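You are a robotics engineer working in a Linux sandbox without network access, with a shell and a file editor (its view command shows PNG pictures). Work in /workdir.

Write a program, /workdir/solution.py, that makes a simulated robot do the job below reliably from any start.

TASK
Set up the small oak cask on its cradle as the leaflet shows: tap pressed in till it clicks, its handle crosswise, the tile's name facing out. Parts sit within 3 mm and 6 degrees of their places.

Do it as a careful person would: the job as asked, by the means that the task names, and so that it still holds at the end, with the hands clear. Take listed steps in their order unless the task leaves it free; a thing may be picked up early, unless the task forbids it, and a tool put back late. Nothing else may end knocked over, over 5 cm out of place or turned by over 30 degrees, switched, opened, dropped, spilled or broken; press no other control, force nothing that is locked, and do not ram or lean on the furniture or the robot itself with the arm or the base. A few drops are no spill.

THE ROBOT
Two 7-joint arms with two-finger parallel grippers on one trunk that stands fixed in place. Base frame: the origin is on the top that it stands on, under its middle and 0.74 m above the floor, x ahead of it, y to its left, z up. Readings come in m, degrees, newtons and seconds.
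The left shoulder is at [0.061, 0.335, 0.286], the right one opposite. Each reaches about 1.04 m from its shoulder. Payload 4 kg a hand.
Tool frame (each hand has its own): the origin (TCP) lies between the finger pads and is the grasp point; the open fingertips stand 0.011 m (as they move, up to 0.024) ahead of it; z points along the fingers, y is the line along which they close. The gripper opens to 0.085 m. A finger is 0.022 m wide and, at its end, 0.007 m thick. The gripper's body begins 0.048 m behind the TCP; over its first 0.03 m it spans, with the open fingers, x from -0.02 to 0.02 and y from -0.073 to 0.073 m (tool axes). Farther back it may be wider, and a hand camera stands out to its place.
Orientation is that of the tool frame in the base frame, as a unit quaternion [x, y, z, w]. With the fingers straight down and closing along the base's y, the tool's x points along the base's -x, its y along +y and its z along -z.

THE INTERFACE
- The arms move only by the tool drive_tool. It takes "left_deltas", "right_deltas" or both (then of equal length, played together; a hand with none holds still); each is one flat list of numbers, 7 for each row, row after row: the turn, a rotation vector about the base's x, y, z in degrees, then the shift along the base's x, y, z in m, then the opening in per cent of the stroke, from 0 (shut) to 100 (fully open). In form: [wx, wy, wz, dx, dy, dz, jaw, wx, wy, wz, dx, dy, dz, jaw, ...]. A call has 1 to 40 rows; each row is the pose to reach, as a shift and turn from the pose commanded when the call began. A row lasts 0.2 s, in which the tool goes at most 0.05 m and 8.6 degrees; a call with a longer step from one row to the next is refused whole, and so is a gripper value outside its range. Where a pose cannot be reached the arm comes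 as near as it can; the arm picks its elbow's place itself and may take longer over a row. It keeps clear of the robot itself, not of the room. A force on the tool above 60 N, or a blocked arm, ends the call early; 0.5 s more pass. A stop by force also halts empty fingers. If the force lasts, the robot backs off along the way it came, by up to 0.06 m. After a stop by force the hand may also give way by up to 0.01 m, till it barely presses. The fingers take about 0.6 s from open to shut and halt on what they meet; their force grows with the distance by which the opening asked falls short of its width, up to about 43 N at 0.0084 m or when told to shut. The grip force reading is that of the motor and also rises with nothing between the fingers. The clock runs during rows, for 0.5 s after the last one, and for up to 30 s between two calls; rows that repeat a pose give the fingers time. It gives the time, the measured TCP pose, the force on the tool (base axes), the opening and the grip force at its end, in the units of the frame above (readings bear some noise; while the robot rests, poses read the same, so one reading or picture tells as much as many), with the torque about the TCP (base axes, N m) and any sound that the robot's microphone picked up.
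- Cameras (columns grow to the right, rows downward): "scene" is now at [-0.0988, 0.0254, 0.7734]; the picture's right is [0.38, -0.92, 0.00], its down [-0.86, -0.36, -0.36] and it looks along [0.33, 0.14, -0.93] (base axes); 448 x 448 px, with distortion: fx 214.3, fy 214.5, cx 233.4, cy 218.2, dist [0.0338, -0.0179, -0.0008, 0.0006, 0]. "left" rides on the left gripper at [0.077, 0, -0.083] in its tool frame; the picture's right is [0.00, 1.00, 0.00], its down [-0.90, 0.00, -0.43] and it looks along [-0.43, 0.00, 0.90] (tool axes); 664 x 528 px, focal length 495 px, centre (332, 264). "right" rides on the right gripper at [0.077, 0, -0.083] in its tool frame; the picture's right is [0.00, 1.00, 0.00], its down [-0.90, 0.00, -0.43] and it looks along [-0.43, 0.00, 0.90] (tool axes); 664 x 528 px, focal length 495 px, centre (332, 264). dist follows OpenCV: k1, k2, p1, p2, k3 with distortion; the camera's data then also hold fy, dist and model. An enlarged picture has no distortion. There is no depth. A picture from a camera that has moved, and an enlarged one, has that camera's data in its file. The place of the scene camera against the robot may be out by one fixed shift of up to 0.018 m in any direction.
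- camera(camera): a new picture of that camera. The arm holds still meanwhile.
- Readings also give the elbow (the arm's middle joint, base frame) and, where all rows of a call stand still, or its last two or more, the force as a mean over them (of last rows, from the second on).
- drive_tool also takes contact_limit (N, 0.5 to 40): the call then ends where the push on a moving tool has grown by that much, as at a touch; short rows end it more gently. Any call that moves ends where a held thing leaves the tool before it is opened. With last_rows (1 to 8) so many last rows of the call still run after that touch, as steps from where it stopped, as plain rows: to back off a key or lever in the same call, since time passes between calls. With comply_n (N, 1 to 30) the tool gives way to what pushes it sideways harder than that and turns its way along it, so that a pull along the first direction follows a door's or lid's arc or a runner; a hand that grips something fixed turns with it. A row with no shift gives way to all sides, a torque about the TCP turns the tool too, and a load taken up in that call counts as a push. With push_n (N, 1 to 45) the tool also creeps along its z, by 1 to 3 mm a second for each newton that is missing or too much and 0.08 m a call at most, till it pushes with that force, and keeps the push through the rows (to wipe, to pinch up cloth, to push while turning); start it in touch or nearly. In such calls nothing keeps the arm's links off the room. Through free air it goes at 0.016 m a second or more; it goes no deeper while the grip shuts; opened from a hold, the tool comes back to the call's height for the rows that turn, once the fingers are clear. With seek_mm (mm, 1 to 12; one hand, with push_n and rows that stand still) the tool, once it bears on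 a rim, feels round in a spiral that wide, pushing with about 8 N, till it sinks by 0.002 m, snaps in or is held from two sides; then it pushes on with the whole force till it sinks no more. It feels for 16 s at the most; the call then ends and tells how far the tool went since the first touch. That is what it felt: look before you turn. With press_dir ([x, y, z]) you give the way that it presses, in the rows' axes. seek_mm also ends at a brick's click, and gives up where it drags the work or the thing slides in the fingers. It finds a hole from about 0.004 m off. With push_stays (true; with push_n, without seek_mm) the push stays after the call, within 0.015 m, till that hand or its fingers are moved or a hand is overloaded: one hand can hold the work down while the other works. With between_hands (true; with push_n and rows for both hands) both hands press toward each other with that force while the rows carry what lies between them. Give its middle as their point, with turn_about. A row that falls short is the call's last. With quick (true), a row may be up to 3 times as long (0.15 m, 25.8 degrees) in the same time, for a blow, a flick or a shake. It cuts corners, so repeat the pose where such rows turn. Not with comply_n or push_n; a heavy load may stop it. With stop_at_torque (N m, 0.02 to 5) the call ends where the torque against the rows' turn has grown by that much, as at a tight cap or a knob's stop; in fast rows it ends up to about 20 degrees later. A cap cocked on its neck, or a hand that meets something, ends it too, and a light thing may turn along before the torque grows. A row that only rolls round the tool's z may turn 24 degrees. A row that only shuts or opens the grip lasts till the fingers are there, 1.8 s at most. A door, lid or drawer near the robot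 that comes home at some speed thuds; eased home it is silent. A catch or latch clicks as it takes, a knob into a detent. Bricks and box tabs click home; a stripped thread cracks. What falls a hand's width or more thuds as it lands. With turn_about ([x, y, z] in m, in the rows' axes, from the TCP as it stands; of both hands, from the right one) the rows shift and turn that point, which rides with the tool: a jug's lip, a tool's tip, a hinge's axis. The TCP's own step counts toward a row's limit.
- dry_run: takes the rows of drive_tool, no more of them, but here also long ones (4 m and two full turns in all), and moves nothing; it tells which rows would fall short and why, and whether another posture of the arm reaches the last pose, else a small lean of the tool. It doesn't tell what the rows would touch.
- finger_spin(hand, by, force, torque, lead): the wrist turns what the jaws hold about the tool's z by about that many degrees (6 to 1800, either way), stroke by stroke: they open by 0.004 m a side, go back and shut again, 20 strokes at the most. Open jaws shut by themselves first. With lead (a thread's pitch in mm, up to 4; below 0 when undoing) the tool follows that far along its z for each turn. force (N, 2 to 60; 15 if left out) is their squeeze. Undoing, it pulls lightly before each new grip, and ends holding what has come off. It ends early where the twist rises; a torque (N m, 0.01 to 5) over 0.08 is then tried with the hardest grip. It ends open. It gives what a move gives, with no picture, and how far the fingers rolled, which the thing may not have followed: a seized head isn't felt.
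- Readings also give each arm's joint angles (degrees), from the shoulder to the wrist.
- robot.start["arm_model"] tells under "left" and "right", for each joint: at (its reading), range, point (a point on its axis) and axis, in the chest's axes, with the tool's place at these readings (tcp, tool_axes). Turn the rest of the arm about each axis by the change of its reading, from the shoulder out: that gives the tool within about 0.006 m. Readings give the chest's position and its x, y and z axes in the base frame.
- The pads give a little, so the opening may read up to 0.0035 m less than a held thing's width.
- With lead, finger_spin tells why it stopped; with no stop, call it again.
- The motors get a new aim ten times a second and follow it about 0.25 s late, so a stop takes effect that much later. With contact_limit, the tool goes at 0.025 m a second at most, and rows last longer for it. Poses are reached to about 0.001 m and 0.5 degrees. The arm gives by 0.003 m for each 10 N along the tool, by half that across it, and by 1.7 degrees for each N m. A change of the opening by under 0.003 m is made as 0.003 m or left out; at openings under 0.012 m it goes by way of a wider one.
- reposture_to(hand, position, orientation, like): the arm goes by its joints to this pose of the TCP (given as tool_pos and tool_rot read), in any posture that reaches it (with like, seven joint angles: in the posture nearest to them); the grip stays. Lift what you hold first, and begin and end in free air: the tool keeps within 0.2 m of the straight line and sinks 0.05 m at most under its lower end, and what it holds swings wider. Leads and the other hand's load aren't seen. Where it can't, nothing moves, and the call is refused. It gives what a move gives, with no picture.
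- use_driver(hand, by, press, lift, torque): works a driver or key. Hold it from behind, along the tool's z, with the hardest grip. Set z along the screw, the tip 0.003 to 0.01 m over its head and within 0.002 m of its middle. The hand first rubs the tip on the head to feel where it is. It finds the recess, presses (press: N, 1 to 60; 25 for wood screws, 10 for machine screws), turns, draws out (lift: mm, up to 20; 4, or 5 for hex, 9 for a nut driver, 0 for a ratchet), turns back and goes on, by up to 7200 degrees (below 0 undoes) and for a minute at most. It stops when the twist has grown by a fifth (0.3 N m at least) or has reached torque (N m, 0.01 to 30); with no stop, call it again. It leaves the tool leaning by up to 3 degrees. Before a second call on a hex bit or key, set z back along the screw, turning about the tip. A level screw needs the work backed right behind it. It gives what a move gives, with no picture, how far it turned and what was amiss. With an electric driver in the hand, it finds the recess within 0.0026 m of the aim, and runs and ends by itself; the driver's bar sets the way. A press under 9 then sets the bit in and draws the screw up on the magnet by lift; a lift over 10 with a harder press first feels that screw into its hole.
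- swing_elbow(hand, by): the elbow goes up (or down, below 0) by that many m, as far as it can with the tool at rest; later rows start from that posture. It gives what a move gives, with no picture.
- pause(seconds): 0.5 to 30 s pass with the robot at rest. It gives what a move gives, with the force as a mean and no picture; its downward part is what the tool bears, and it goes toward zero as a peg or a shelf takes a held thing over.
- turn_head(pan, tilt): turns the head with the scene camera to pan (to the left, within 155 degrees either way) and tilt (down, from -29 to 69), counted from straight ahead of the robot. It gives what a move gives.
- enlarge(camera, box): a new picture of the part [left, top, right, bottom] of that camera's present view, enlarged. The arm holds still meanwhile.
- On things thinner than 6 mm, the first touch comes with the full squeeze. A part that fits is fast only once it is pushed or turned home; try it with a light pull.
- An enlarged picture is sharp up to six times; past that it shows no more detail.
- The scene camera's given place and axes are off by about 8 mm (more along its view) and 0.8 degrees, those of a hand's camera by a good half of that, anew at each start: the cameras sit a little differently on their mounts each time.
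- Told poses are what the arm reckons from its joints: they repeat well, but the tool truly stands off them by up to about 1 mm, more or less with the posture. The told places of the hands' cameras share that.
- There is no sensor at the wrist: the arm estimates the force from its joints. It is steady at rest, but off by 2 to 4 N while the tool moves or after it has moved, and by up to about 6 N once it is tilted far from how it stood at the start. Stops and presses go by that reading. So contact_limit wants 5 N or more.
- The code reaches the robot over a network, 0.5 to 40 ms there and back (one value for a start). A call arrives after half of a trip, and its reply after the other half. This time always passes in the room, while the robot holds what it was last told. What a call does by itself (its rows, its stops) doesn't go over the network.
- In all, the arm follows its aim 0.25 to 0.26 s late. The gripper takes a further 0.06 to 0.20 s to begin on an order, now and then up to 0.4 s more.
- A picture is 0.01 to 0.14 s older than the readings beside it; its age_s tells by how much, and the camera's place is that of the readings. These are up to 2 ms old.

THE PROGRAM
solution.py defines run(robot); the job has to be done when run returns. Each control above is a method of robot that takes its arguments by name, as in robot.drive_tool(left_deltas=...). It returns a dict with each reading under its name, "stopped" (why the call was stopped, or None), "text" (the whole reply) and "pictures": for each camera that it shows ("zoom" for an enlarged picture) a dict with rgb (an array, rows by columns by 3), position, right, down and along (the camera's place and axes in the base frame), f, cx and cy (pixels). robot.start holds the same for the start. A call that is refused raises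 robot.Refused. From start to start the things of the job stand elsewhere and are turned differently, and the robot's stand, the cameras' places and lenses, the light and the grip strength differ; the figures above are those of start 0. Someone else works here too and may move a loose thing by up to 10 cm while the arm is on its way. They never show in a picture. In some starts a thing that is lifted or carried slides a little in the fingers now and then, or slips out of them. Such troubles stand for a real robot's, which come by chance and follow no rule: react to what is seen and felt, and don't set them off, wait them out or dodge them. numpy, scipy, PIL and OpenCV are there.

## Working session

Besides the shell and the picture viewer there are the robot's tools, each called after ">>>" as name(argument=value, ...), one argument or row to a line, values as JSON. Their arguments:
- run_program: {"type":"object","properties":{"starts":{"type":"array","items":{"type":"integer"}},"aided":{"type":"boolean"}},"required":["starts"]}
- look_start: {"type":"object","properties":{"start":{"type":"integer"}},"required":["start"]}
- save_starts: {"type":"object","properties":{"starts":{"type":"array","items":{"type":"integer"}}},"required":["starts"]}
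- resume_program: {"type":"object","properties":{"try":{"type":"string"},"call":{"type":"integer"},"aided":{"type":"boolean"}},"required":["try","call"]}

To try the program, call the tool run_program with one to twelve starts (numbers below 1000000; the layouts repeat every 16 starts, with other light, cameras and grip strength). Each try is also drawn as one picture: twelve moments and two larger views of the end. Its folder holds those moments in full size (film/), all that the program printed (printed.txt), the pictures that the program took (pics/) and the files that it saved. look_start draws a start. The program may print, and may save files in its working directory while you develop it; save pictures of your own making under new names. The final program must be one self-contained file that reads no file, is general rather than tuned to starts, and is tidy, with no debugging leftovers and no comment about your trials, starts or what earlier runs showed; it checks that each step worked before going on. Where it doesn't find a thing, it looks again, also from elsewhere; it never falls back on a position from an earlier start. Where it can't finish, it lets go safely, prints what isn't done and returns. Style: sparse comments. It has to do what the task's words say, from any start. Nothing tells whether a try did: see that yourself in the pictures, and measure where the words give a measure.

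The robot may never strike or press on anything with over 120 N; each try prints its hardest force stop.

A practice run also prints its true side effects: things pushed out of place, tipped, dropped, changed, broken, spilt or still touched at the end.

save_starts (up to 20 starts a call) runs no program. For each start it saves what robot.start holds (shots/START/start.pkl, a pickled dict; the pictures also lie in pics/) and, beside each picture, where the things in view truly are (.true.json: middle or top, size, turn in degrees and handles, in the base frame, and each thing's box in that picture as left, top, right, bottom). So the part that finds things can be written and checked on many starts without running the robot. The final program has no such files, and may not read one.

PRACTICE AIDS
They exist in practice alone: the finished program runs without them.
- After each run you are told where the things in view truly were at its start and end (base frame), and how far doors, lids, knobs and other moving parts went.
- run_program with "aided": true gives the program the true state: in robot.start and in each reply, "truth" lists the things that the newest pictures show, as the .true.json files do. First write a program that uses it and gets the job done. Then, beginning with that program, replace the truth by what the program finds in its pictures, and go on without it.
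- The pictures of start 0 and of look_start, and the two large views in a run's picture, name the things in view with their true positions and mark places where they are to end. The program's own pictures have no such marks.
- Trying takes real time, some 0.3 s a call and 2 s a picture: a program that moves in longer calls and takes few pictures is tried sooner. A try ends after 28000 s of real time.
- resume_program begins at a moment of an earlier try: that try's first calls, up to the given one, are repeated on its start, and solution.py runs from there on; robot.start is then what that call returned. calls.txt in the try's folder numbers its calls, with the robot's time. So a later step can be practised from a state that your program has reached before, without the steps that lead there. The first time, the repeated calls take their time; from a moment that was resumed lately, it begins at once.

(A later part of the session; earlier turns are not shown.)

View /workdir/dev/ov0.png

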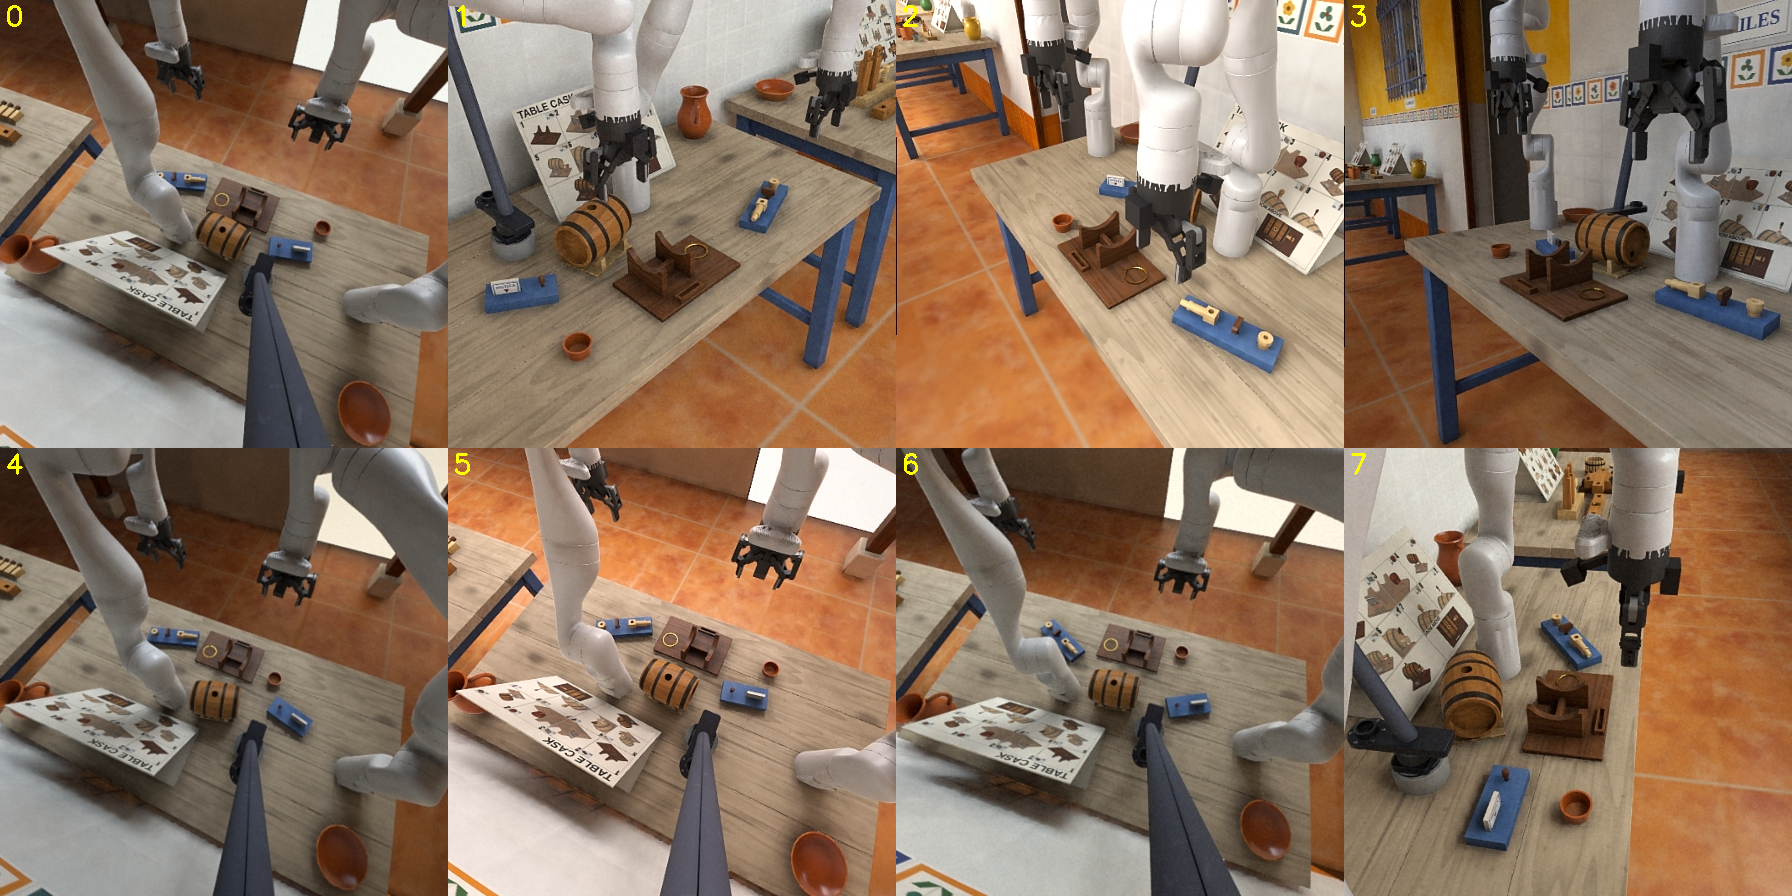

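View /workdir/dev/ov1.png

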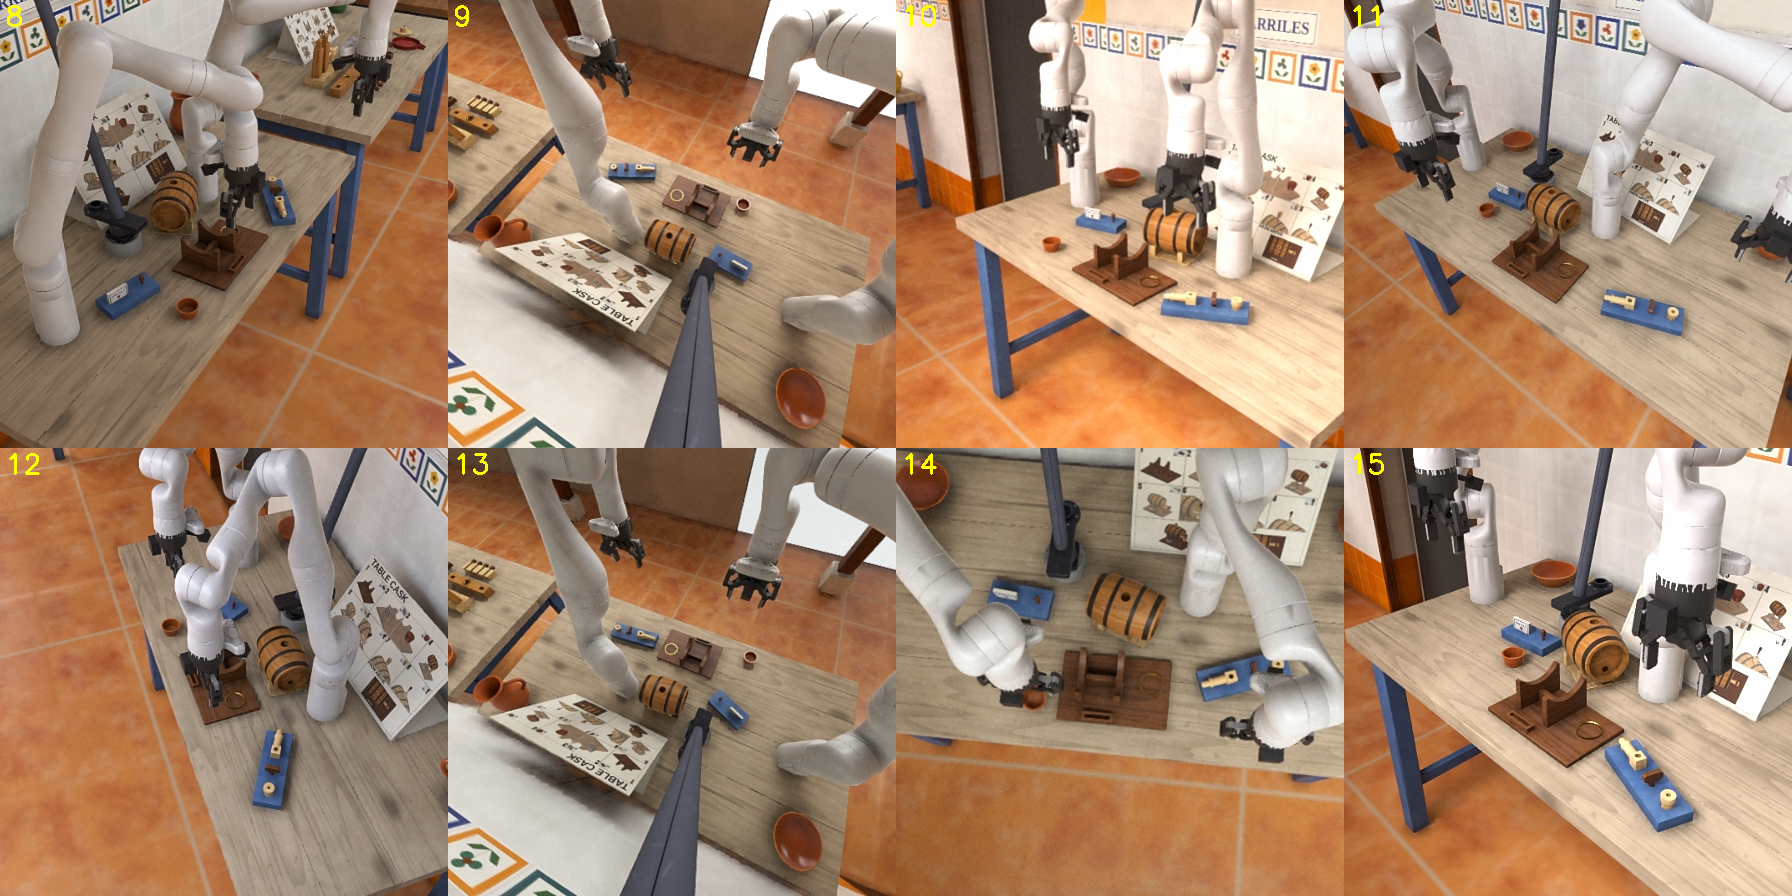

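```bash
cd /workdir; cat > solution.py <<'E'
import numpy as np
def run(robot):
    p=robot.start['pictures']['scene']
    def proj(P):
        d=np.array(P)-p['position']; z=d@p['along']
        return p['cx']+p['f']*(d@p['right'])/z, p['cy']+p['f']*(d@p['down'])/z, z
    for P,r in (([-0.15,0.33,0.18],0.25),([-0.1,0.22,0.1],0.13),([-0.1,0.44,0.1],0.13),([-0.2,0.22,0.27],0.13),([-0.2,0.44,0.27],0.13)):
        u,v,z=proj(P); h=p['f']*r/z
        box=[int(max(0,u-h)),int(max(0,v-h)),int(min(447,u+h)),int(min(447,v+h))]
        try:
            r=robot.enlarge(camera='scene',box=box)
            print(box,r['text'],r['pictures']['zoom']['rgb'].shape)
        except robot.Refused as e: print(e)
E
```

```text
(no output)
```

>>> run_program(
  starts=[0,11],
)

```text
start 0: the program ran to its end; ended at 0 s after 5 calls; force stops 0; side effects: none; picture: runs/003_start0/film.png
truly, at the start (base frame, m): cask cradle middle [0.256, 0.152, 0.042], turned 90.0 degrees; name tile middle [0.155, -0.102, 0.034], turned 103.0 degrees; drip cup middle [0.268, -0.156, 0.015], turned 95.0 degrees; small oak cask middle [0.086, 0.16, 0.074], turned 174.0 degrees; tap handle middle [0.243, 0.448, 0.032], turned 107.0 degrees; cask bung middle [0.227, 0.5, 0.031], turned 107.0 degrees; wooden tap middle [0.268, 0.369, 0.028], turned -163.0 degrees; tap holder middle [0.249, 0.429, 0.012], turned 107.0 degrees; tile holder middle [0.148, -0.073, 0.012], turned 103.0 degrees; cask chock middle [0.086, 0.16, 0.02], turned 84.0 degrees
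truly, at the end (base frame, m): cask cradle middle [0.256, 0.152, 0.042], turned 90.0 degrees; name tile middle [0.155, -0.102, 0.034], turned 103.0 degrees; drip cup middle [0.268, -0.156, 0.015], turned 95.0 degrees; small oak cask middle [0.086, 0.16, 0.074], turned 174.0 degrees; tap handle middle [0.243, 0.448, 0.032], turned 107.0 degrees; cask bung middle [0.227, 0.5, 0.031], turned 107.0 degrees; wooden tap middle [0.268, 0.369, 0.028], turned -163.0 degrees; tap holder middle [0.249, 0.429, 0.012], turned 107.0 degrees; tile holder middle [0.148, -0.073, 0.012], turned 103.0 degrees; cask chock middle [0.086, 0.16, 0.02], turned 84.0 degrees
[29, 181, 214, 366] 2.44 times; it has an f, cx and cy of its own (448, 448, 3)
[131, 233, 216, 318] 5.31 times; it has an f, cx and cy of its own (448, 448, 3)
[72, 207, 154, 289] 5.50 times; it has an f, cx and cy of its own (448, 448, 3)
[71, 250, 192, 371] 3.75 times; it has an f, cx and cy of its own (448, 448, 3)
[0, 214, 106, 327] 4.00 times; it has an f, cx and cy of its own (448, 448, 3)

start 11: the program ran to its end; ended at 0 s after 5 calls; force stops 0; side effects: none; picture: runs/003_start11/film.png
truly, at the start (base frame, m): cask cradle middle [0.306, 0.252, 0.042], turned 90.0 degrees; name tile middle [0.136, -0.074, 0.034], turned 96.0 degrees; drip cup middle [0.24, -0.05, 0.015], turned 96.0 degrees; small oak cask middle [0.135, 0.167, 0.074], turned 174.0 degrees; tap handle middle [0.267, 0.602, 0.032], turned 109.0 degrees; cask bung middle [0.25, 0.654, 0.031], turned 109.0 degrees; wooden tap middle [0.294, 0.524, 0.028], turned -161.0 degrees; tap holder middle [0.274, 0.583, 0.012], turned 109.0 degrees; porch pitcher middle [-0.145, 0.787, 0.075], turned 140.0 degrees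; cask chock middle [0.135, 0.167, 0.02], turned 84.0 degrees
truly, at the end (base frame, m): cask cradle middle [0.306, 0.252, 0.042], turned 90.0 degrees; name tile middle [0.136, -0.074, 0.034], turned 96.0 degrees; drip cup middle [0.24, -0.05, 0.015], turned 96.0 degrees; small oak cask middle [0.135, 0.167, 0.074], turned 174.0 degrees; tap handle middle [0.267, 0.602, 0.032], turned 109.0 degrees; cask bung middle [0.25, 0.654, 0.031], turned 109.0 degrees; wooden tap middle [0.294, 0.524, 0.028], turned -161.0 degrees; tap holder middle [0.274, 0.583, 0.012], turned 109.0 degrees; porch pitcher middle [-0.145, 0.787, 0.075], turned 140.0 degrees; cask chock middle [0.135, 0.167, 0.02], turned 84.0 degrees
[225, 80, 371, 226] 3.09 times; it has an f, cx and cy of its own (448, 448, 3)
[226, 132, 298, 204] 6.23 times; it has an f, cx and cy of its own (448, 448, 3)
[278, 152, 356, 229] 5.78 times; it has an f, cx and cy of its own (448, 448, 3)
[243, 77, 318, 152] 5.99 times; it has an f, cx and cy of its own (448, 448, 3)
[300, 92, 381, 174] 5.50 times; it has an f, cx and cy of its own (448, 448, 3)
```

```bash
cd /workdir; ls -R runs/003_start0; cat > dev/mont.py <<'E'
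import sys,cv2,numpy as np
out=sys.argv[1]; cols=int(sys.argv[2]); sc=float(sys.argv[3]); fs=sys.argv[4:]
ims=[cv2.imread(f) for f in fs]
ims=[cv2.resize(i,None,fx=sc,fy=sc,interpolation=cv2.INTER_AREA if sc<1 else cv2.INTER_CUBIC) for i in ims]
H=max(i.shape[0] for i in ims);W=max(i.shape[1] for i in ims)
rows=(len(ims)+cols-1)//cols
g=np.zeros((rows*H,cols*W,3),np.uint8)
for k,i in enumerate(ims):
    r,c=divmod(k,cols); g[r*H:r*H+i.shape[0],c*W:c*W+i.shape[1]]=i
    cv2.putText(g,'/'.join(fs[k].replace('/pics','').split('/')[-2:])[:-4],(c*W+3,r*H+14),0,0.45,(0,255,255),1)
cv2.imwrite(out,g)
E
python3 dev/mont.py dev/m.png 4 1 runs/003_start0/pics/00[1-4]*.png runs/003_start11/pics/00[2-5]*.png
```

```text
runs/003_start0:
calls.txt
film
film.png
pics
printed.txt
solution.py

runs/003_start0/film:
00_0s.png
01_0s.png
02_0s.png
03_0s.png
04_0s.png
05_0s.png
06_0s.png
07_0s.png
08_0s.png
09_0s.png
10_0s.png
11_0s.png

runs/003_start0/pics:
000_left.json
000_left.png
000_right.json
000_right.png
000_scene.json
000_scene.png
001_zoom.json
001_zoom.png
002_zoom.json
002_zoom.png
003_zoom.json
003_zoom.png
004_zoom.json
004_zoom.png
005_zoom.json
005_zoom.png
```

View /workdir/dev/m.png

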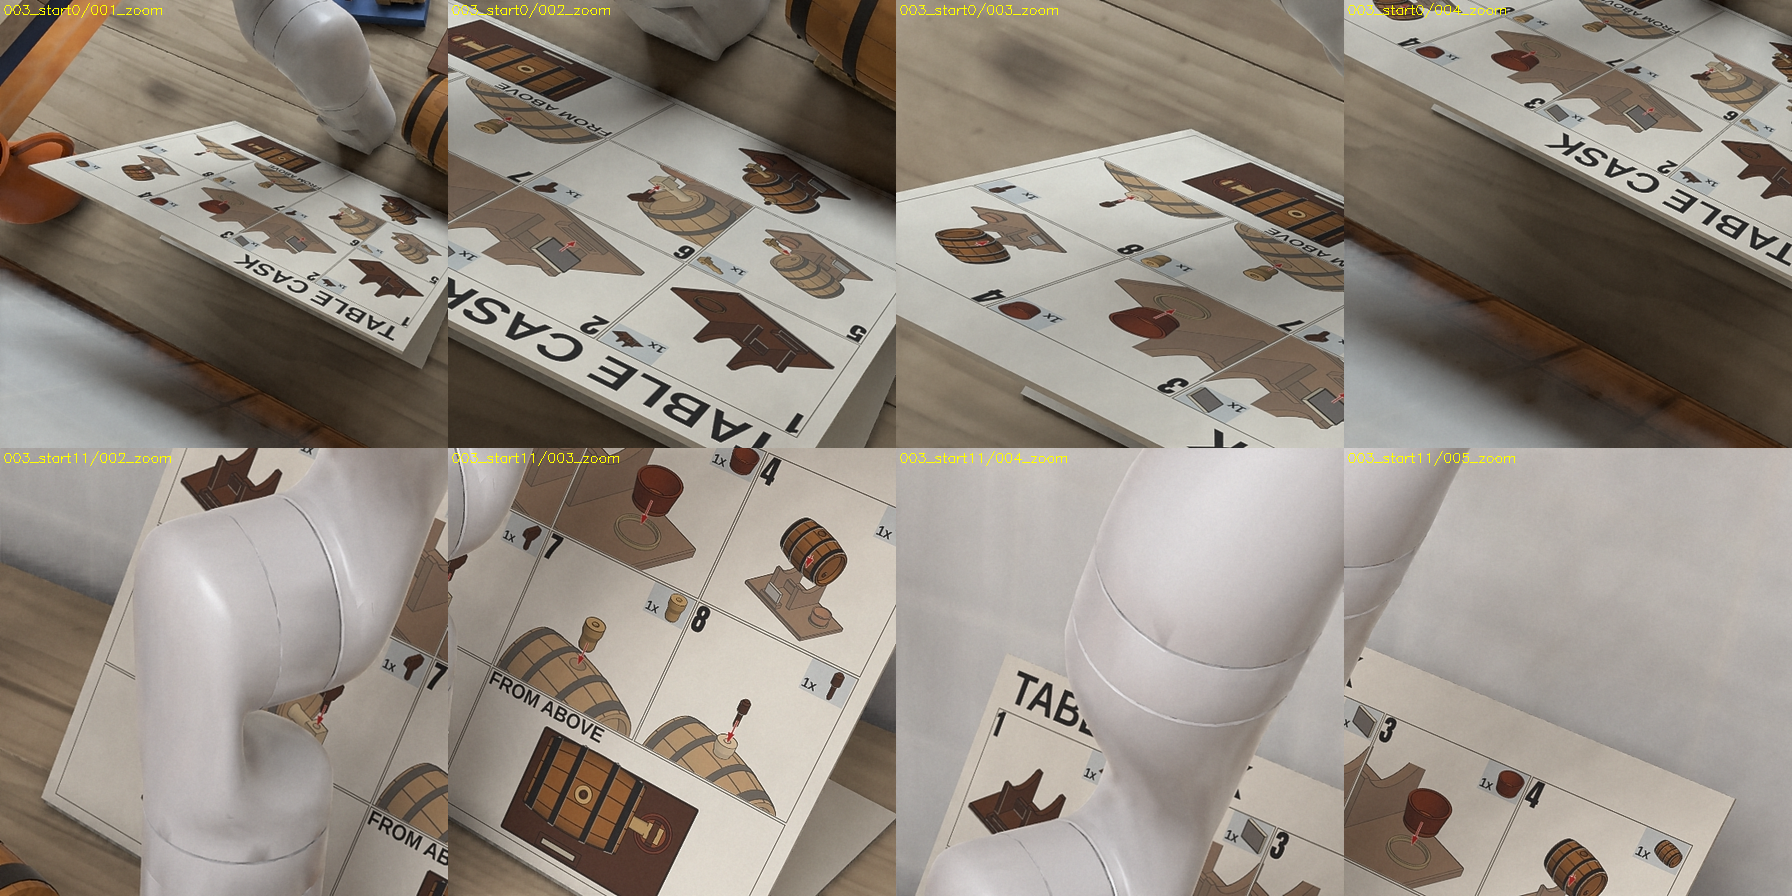

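View /workdir/runs/003_start11/film.png

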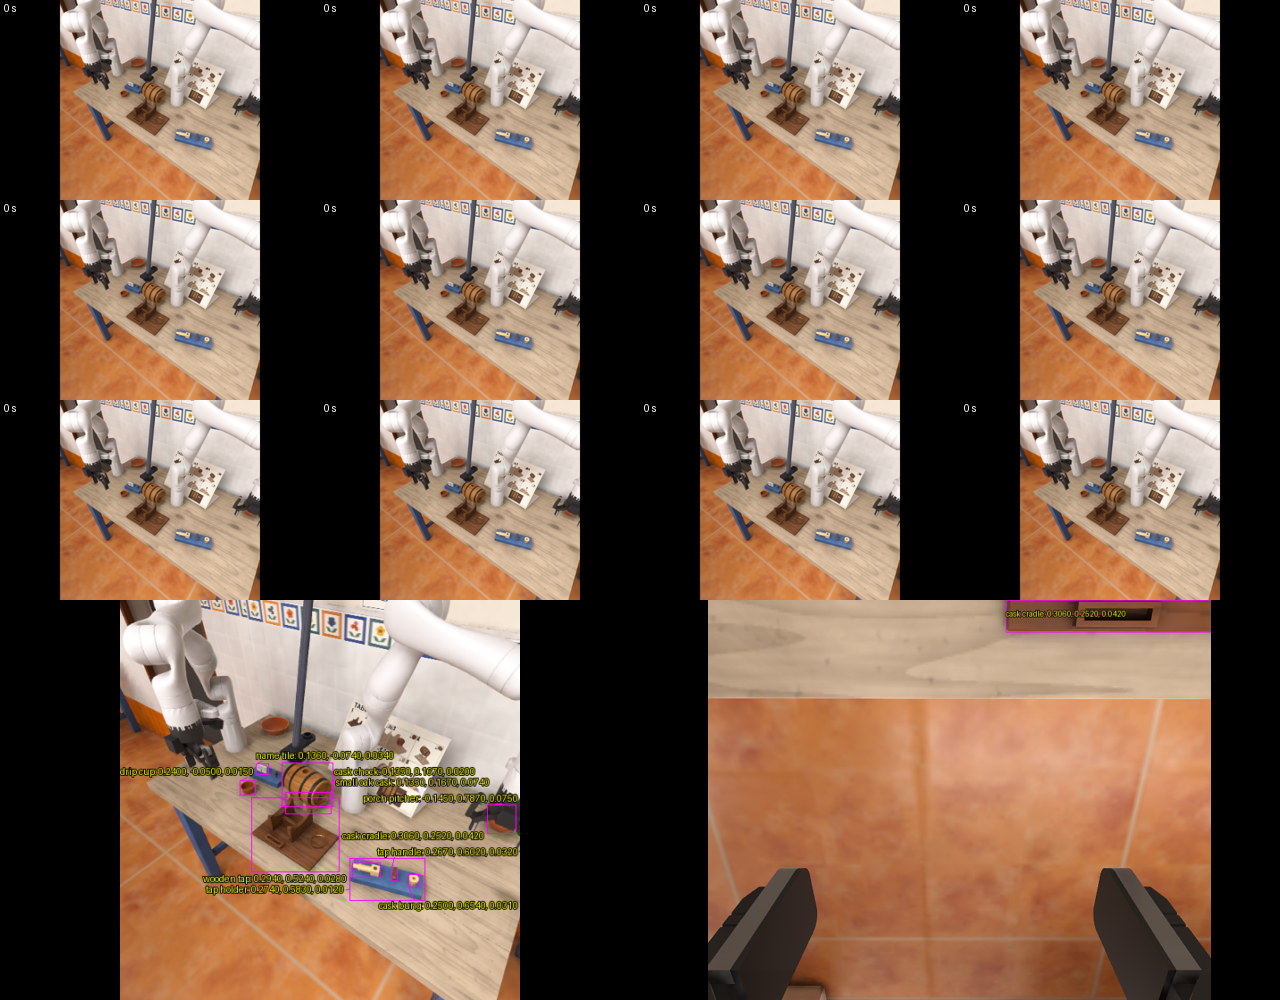

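```bash
cd /workdir; cat > dev/xlib.py <<'E'
import json, pickle
import numpy as np
from scipy.spatial.transform import Rotation as Rot
CAM_P=np.array([0.077,0,-0.083])
_a=np.radians(25.5)
CAM_R=np.array([[0,1,0],[-np.cos(_a),0,-np.sin(_a)],[-np.sin(_a),0,np.cos(_a)]]).T
def unit(v):
    v=np.array(v,float); return v/np.linalg.norm(v)
def frame(z,x):
    z=unit(z); x=np.array(x,float); x=unit(x-z*(x@z)); return np.column_stack([x,np.cross(z,x),z])
def Rz(d): return Rot.from_euler('z',d,degrees=True).as_matrix()
def Ry(d): return Rot.from_euler('y',d,degrees=True).as_matrix()
def Rx(d): return Rot.from_euler('x',d,degrees=True).as_matrix()
DOWN=np.diag([-1.,1,-1])
def view(target,dist,az,el):
    """camera looks along azimuth az, el degrees below the horizontal"""
    Rc=Rz(az)@Ry(el)@np.array([[0,1,0],[0,0,1],[1,0,0]]).T
    R=Rc@CAM_R.T
    pc=np.array(target)-dist*Rc[:,2]
    return pc-R@CAM_P,R
class X:
    def __init__(s,robot):
        s.r=robot; s.last=dict(robot.start); s.jaw={'left':100,'right':100}; s.truth={}; s.n=0; s.up(robot.start)
    def up(s,r):
        s.last.update({k:v for k,v in r.items() if k!='pictures'})
        t=r.get('truth')
        if t:
            if isinstance(t,dict): t=t.get('things',t)
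            try:
                for x in t: s.truth[x['name']]=x
            except Exception as e: print('truth?',str(t)[:600])
        return r
    def pose(s,h): return np.array(s.last[h+'_tool_pos']),Rot.from_quat(s.last[h+'_tool_rot']).as_matrix()
    def rows(s,h,p,R,jaw,step=0.04,turn=8,n=None):
        p0,R0=s.pose(h); w=Rot.from_matrix(R@R0.T).as_rotvec(degrees=True); d=np.array(p)-p0
        n=n or int(max(1,np.ceil(np.linalg.norm(d)/step),np.ceil(np.linalg.norm(w)/turn)))
        return [[*(w*k/n),*(d*k/n),jaw] for k in range(1,n+1)]
    def move(s,h,p,R=None,jaw=None,step=0.04,turn=8,hold=1,**kw):
        if R is None: R=s.pose(h)[1]
        if jaw is not None: s.jaw[h]=jaw
        rows=s.rows(h,p,R,s.jaw[h],step,turn); rows+= [rows[-1]]*hold
        r=s.up(s.r.drive_tool(**{h+'_deltas':[float(x) for q in rows for x in q]},**kw))
        q,Q=s.pose(h)
        print('move',h,np.round(p,4),'err',np.round((q-p)*1e3,1),round(np.degrees(Rot.from_matrix(Q@R.T).magnitude()),2),'F',r[h+'_ft_force'],'w',r[h+'_grip_width'],r['stopped'],'J',r[h+'_joint angles'],list(r['pictures']))
        return r
    def pic(s,h,box=None):
        r=s.up(s.r.camera(camera=h) if box is None else s.r.enlarge(camera=h,box=box))
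        p=dict(r['pictures'][h if box is None else 'zoom']); 
        if h!='scene': p['tool']=s.pose(h)
        p['truth']=dict(s.truth)
        pickle.dump(p,open(f'p{s.n:03d}.pkl','wb')); s.n+=1
        return p
E
cat > dev/e1.py <<'E'
def run(robot):
    x=X(robot); T=x.truth
    print(robot.start['truth'])
    c=lambda n: np.array(T[n]['centre'])
    def look(h,t,d,az,el,zoom=False):
        r=x.move(h,*view(t,d,az,el)); x.pic(h)
        if zoom: x.pic(h,[222,176,442,352])
        return r
    r=look('right',c('cask cradle'),0.32,0,88); print(r['text'])
    look('right',c('cask cradle'),0.30,0,60)
    look('right',c('cask cradle'),0.30,70,55)
    look('right',c('small oak cask'),0.32,90,88)
    look('right',c('small oak cask'),0.32,90,55)
    look('right',c('tile holder'),0.24,90,88)
    look('right',c('tile holder'),0.24,150,60,True)
    look('right',c('drip cup'),0.22,90,60,True)
    look('left',c('tap holder'),0.24,0,88)
    look('left',c('tap holder'),0.24,-90,60)
    look('left',c('tap holder'),0.24,-160,55)
    look('left',c('wooden tap'),0.20,-160,50,True)
    look('left',c('small oak cask')+[0,0.08,0],0.30,-135,45,True)
E
cat dev/xlib.py dev/e1.py > solution.py
```

```text
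(no output)
```

>>> run_program(
  starts=[1],
  aided=true,
)

```text
start 1: the program ran to its end; ended at 28 s after 30 calls; force stops 0; side effects: none; picture: runs/004_start1/film.png
truly, at the start (base frame, m): cask cradle middle [0.356, 0.202, 0.042], turned 90.0 degrees; name tile middle [0.147, -0.108, 0.034], turned 58.0 degrees; drip cup middle [0.377, -0.094, 0.015], turned 62.0 degrees; small oak cask middle [0.159, 0.125, 0.074], turned -167.0 degrees; tap handle middle [0.324, 0.578, 0.032], turned 110.0 degrees; cask bung middle [0.305, 0.629, 0.031], turned 110.0 degrees; vent peg middle [0.187, -0.045, 0.033], turned 58.0 degrees; wooden tap middle [0.352, 0.5, 0.028], turned -160.0 degrees; tap holder middle [0.33, 0.559, 0.012], turned 110.0 degrees; cask chock middle [0.159, 0.125, 0.02], turned 103.0 degrees; tile holder middle [0.163, -0.083, 0.012], turned 58.0 degrees
truly, at the end (base frame, m): cask cradle middle [0.356, 0.202, 0.042], turned 90.0 degrees; name tile middle [0.147, -0.108, 0.034], turned 58.0 degrees; drip cup middle [0.377, -0.094, 0.015], turned 62.0 degrees; small oak cask middle [0.159, 0.125, 0.074], turned -167.0 degrees; tap handle middle [0.324, 0.578, 0.032], turned 110.0 degrees; cask bung middle [0.305, 0.629, 0.031], turned 110.0 degrees; wooden tap middle [0.352, 0.5, 0.028], turned -160.0 degrees; tile holder middle [0.163, -0.083, 0.012], turned 58.0 degrees; cask chock middle [0.159, 0.125, 0.02], turned 103.0 degrees; tap holder middle [0.33, 0.559, 0.012], turned 110.0 degrees; cask leaflet middle [-0.098, 0.347, 0.133], turned 89.0 degrees
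ft_grip_width: 0.0851
left_finger_force: 0.1
left_joint angles: [-24.8, 24.6, 17.5, 84.2, -7.6, 72.4, -136.9]
left_elbow: [0.2183, 0.4091, 0.668]
right_tool_pos: [0.3816, 0.195, 0.2576]
right_tool_rot: [-0.001, 0.981, 0.001, -0.193]
right_ft_force: [0.1, -0.8, -0.2]
right_torque: [0.13, -0.07, -0.07]
right_grip_width: 0.0851
right_finger_force: 0.0
right_joint angles: [49.4, 64.3, -6.6, 12.0, -13.2, 116.8, 122.6]
right_elbow: [0.3111, -0.0461, 0.4689]
right hand out of reach, approached as far as the arm can: row 5 (row 5: joint 6 at its end (1 is at the shoulder); short by 0.007 m and 1.0 degrees)
right joints allow a turn about the tool's z of: [300.0, -50.0]
chest position: [0.0, -0.0, 0.286]
chest axes: [[1.0, 0.0, 0.0], [0.0, 1.0, 0.0], [0.0, 0.0, 1.0]]
move right [0.2893 0.202  0.2251] err [0.3 0.3 0.3] 0.22 F [1.5, -0.9, 0.3] w 0.0851 None J [67.8, 39.4, -1.9, 64.9, 5.6, 74.4, 109.2] []
move right [0.3278 0.1245 0.2186] err [-0.  -0.3  0.1] 0.18 F [0.7, 0.4, 0.9] w 0.0851 None J [36.8, 31.6, -34.0, 87.3, 19.4, 57.2, 175.4] []
move right [0.159  0.1513 0.287 ] err [ 0.   0.8 -0.8] 0.12 F [1.4, 0.3, 0.3] w 0.0851 None J [67.7, 50.0, -38.5, 45.5, 26.6, 114.9, 175.4] []
move right [0.159  0.0311 0.267 ] err [-0.5 -1.   1.2] 0.19 F [-0.2, 0.4, 0.5] w 0.0851 None J [12.3, 17.9, -74.9, 108.0, 19.4, 58.6, 176.1] []
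move right [ 0.163  -0.0539  0.145 ] err [ 0.2 -0.  -0.9] 0.33 F [0.1, -0.1, 0.7] w 0.0851 None J [37.1, 44.0, -61.0, 107.4, 34.9, 78.9, 155.4] []
move right [ 0.1948 -0.1014  0.1431] err [0.2 0.7 0.3] 0.23 F [0.4, 0.7, -0.3] w 0.0851 None J [16.1, 88.2, -129.0, 130.8, 61.3, 112.7, 175.6] []
move right [ 0.377  -0.1207  0.1288] err [-0.3 -1.  -0.5] 0.41 F [-0.2, 0.3, 0.2] w 0.0851 None J [-12.4, 83.0, -111.6, 114.9, 74.9, 101.9, 164.0] []
move left [0.3591 0.559  0.145 ] err [ 0.2 -0.4  0.4] 0.26 F [-2.4, 0.1, 2.0] w 0.0851 None J [-15.2, 35.5, 20.6, 95.9, 1.3, 70.0, -146.5] []
move left [0.33   0.5957 0.1431] err [-0.4  0.3 -0.3] 0.28 F [0.6, -1.0, -1.4] w 0.0851 None J [-54.0, 24.5, -9.0, 109.8, 0.8, 49.3, -44.6] []
move left [0.3751 0.5754 0.1394] err [ 0.4 -0.4 -0. ] 0.23 F [-1.2, -1.9, -2.0] w 0.0851 None J [-52.4, 32.6, -24.1, 100.0, 16.5, 60.4, 1.0] []
move left [0.3832 0.5114 0.1201] err [ 0.1  0.4 -0. ] 0.18 F [-1.6, -0.2, -2.2] w 0.0851 None J [-43.7, 34.8, -23.6, 102.0, 15.9, 61.3, -7.1] []
move left [0.2381 0.2841 0.2336] err [-0.6 -0.1  0.6] 0.35 F [-1.4, -0.7, -1.5] w 0.0851 None J [-38.2, -0.1, -31.6, 125.0, -12.4, 70.8, -32.6] []
```

```bash
cd /workdir; ls runs/004_start1 runs/004_start1/pics | grep -v json | tr '\n' ' '; head -c 5000 runs/004_start1/printed.txt | tail -c 2500; cat runs/004_start1/calls.txt | head -5 | cut -c1-300; python3 dev/mont.py dev/m.png 3 1 $(ls runs/004_start1/pics/*.png | sed -n 4,9p);python3 dev/mont.py dev/m2.png 3 1 $(ls runs/004_start1/pics/*.png | sed -n 10,15p); python3 dev/mont.py dev/m3.png 3 1 $(ls runs/004_start1/pics/*.png | sed -n 16,21p)
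```

```text
runs/004_start1: calls.txt film film.png p000.pkl p001.pkl p002.pkl p003.pkl p004.pkl p005.pkl p006.pkl p007.pkl p008.pkl p009.pkl p010.pkl p011.pkl p012.pkl p013.pkl p014.pkl p015.pkl p016.pkl pics printed.txt solution.py  runs/004_start1/pics: 000_left.png 000_right.png 000_scene.png 002_right.png 004_right.png 007_right.png 009_right.png 011_right.png 014_right.png 016_right.png 017_zoom.png 019_right.png 020_zoom.png 023_left.png 025_left.png 028_left.png 030_left.png 031_zoom.png 033_left.png 034_zoom.png ft_grip_width: 0.0851
left_finger_force: 0.1
left_joint angles: [-24.8, 24.6, 17.5, 84.2, -7.6, 72.4, -136.9]
left_elbow: [0.2183, 0.4091, 0.668]
right_tool_pos: [0.3816, 0.195, 0.2576]
right_tool_rot: [-0.001, 0.981, 0.001, -0.193]
right_ft_force: [0.1, -0.8, -0.2]
right_torque: [0.13, -0.07, -0.07]
right_grip_width: 0.0851
right_finger_force: 0.0
right_joint angles: [49.4, 64.3, -6.6, 12.0, -13.2, 116.8, 122.6]
right_elbow: [0.3111, -0.0461, 0.4689]
right hand out of reach, approached as far as the arm can: row 5 (row 5: joint 6 at its end (1 is at the shoulder); short by 0.007 m and 1.0 degrees)
right joints allow a turn about the tool's z of: [300.0, -50.0]
chest position: [0.0, -0.0, 0.286]
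chest axes: [[1.0, 0.0, 0.0], [0.0, 1.0, 0.0], [0.0, 0.0, 1.0]]
move right [0.2893 0.202  0.2251] err [0.3 0.3 0.3] 0.22 F [1.5, -0.9, 0.3] w 0.0851 None J [67.8, 39.4, -1.9, 64.9, 5.6, 74.4, 109.2] []
move right [0.3278 0.1245 0.2186] err [-0.  -0.3  0.1] 0.18 F [0.7, 0.4, 0.9] w 0.0851 None J [36.8, 31.6, -34.0, 87.3, 19.4, 57.2, 175.4] []
move right [0.159  0.1513 0.287 ] err [ 0.   0.8 -0.8] 0.12 F [1.4, 0.3, 0.3] w 0.0851 None J [67.7, 50.0, -38.5, 45.5, 26.6, 114.9, 175.4] []
move right [0.159  0.0311 0.267 ] err [-0.5 -1.   1.2] 0.19 F [-0.2, 0.4, 0.5] w 0.0851 None J [12.3, 17.9, -74.9, 108.0, 19.4, 58.6, 176.1] []
move right [ 0.163  -0.0539  0.145 ] err [ 0.2 -0.  -0.9] 0.33 F [0.1, -0.1, 0.7] w 0.0851 None J [37.1, 44.0, -61.0, 107.4, 34.9, 78.9, 155.4] []
move right [ 0.1948 -0.1014  0.1431] err [0.2 0.7 0.3] 0.23 F [0.4, 0.7, -0.3] w 0.0851 None J [16.1, 88.2, -129.0, 130.8, 61.3, 112.7, 175.6] []
move right [ 0.377  -0.1207  0.1288] err [-0.3 -1.  -0.5] 0.41 F [-0.2, 0.3, 0.2] w 0.0851 None J [-12.4, 83.0, -111.6, 114.9, 74.9, 101.9, 164.0] []
move left [0.3591 0.559  0.145 ] err [ 0.2 -0.4  0.4] 0.26 F [-2.4, 0.1, 2.0] w 0.0851 None J [-15.2, 35.5, 20.6, 95.9, 1.3, 70.0, -146.5] []
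move left [0.33   0.5957 0.1431] err [-0.4  0.3 -0.3] 0.28 F [0.6, -1.0, -1.4] w 0.0851 None J [-54.0, 24.5, -9.0, 109.8, 0.8, 49.3, -44.6] []
move left [0.3751 0.5754 0.1394] err [ 0.4 -0.4 -0. ] 0.23 F [-1.2, -1.9, -2.0] w 0.0851 None J [-52.4, 32.6, -24.1, 100.0, 16.5, 60.4, 1.0] []
move left [0.3832 0.5114 0.1201] err [ 0.1  0.4 -0. ] 0.18 F [-1.6, -0.2, -2.2] w 0.0851 None J [-43.7, 34.8, -23.6, 102.0, 15.9, 61.3, -7.1] []
move left [0.2381 0.2841 0.2336] err [-0.6 -0.1  0.6] 0.35 F [-1.4, -0.7, -1.5] w 0.0851 None J [-38.2, -0.1, -31.6, 125.0, -12.4, 70.8, -32.6] []
1 1.8 s drive_tool
2 1.8 s camera
3 3.6 s drive_tool
4 3.7 s camera
5 6.3 s drive_tool
```

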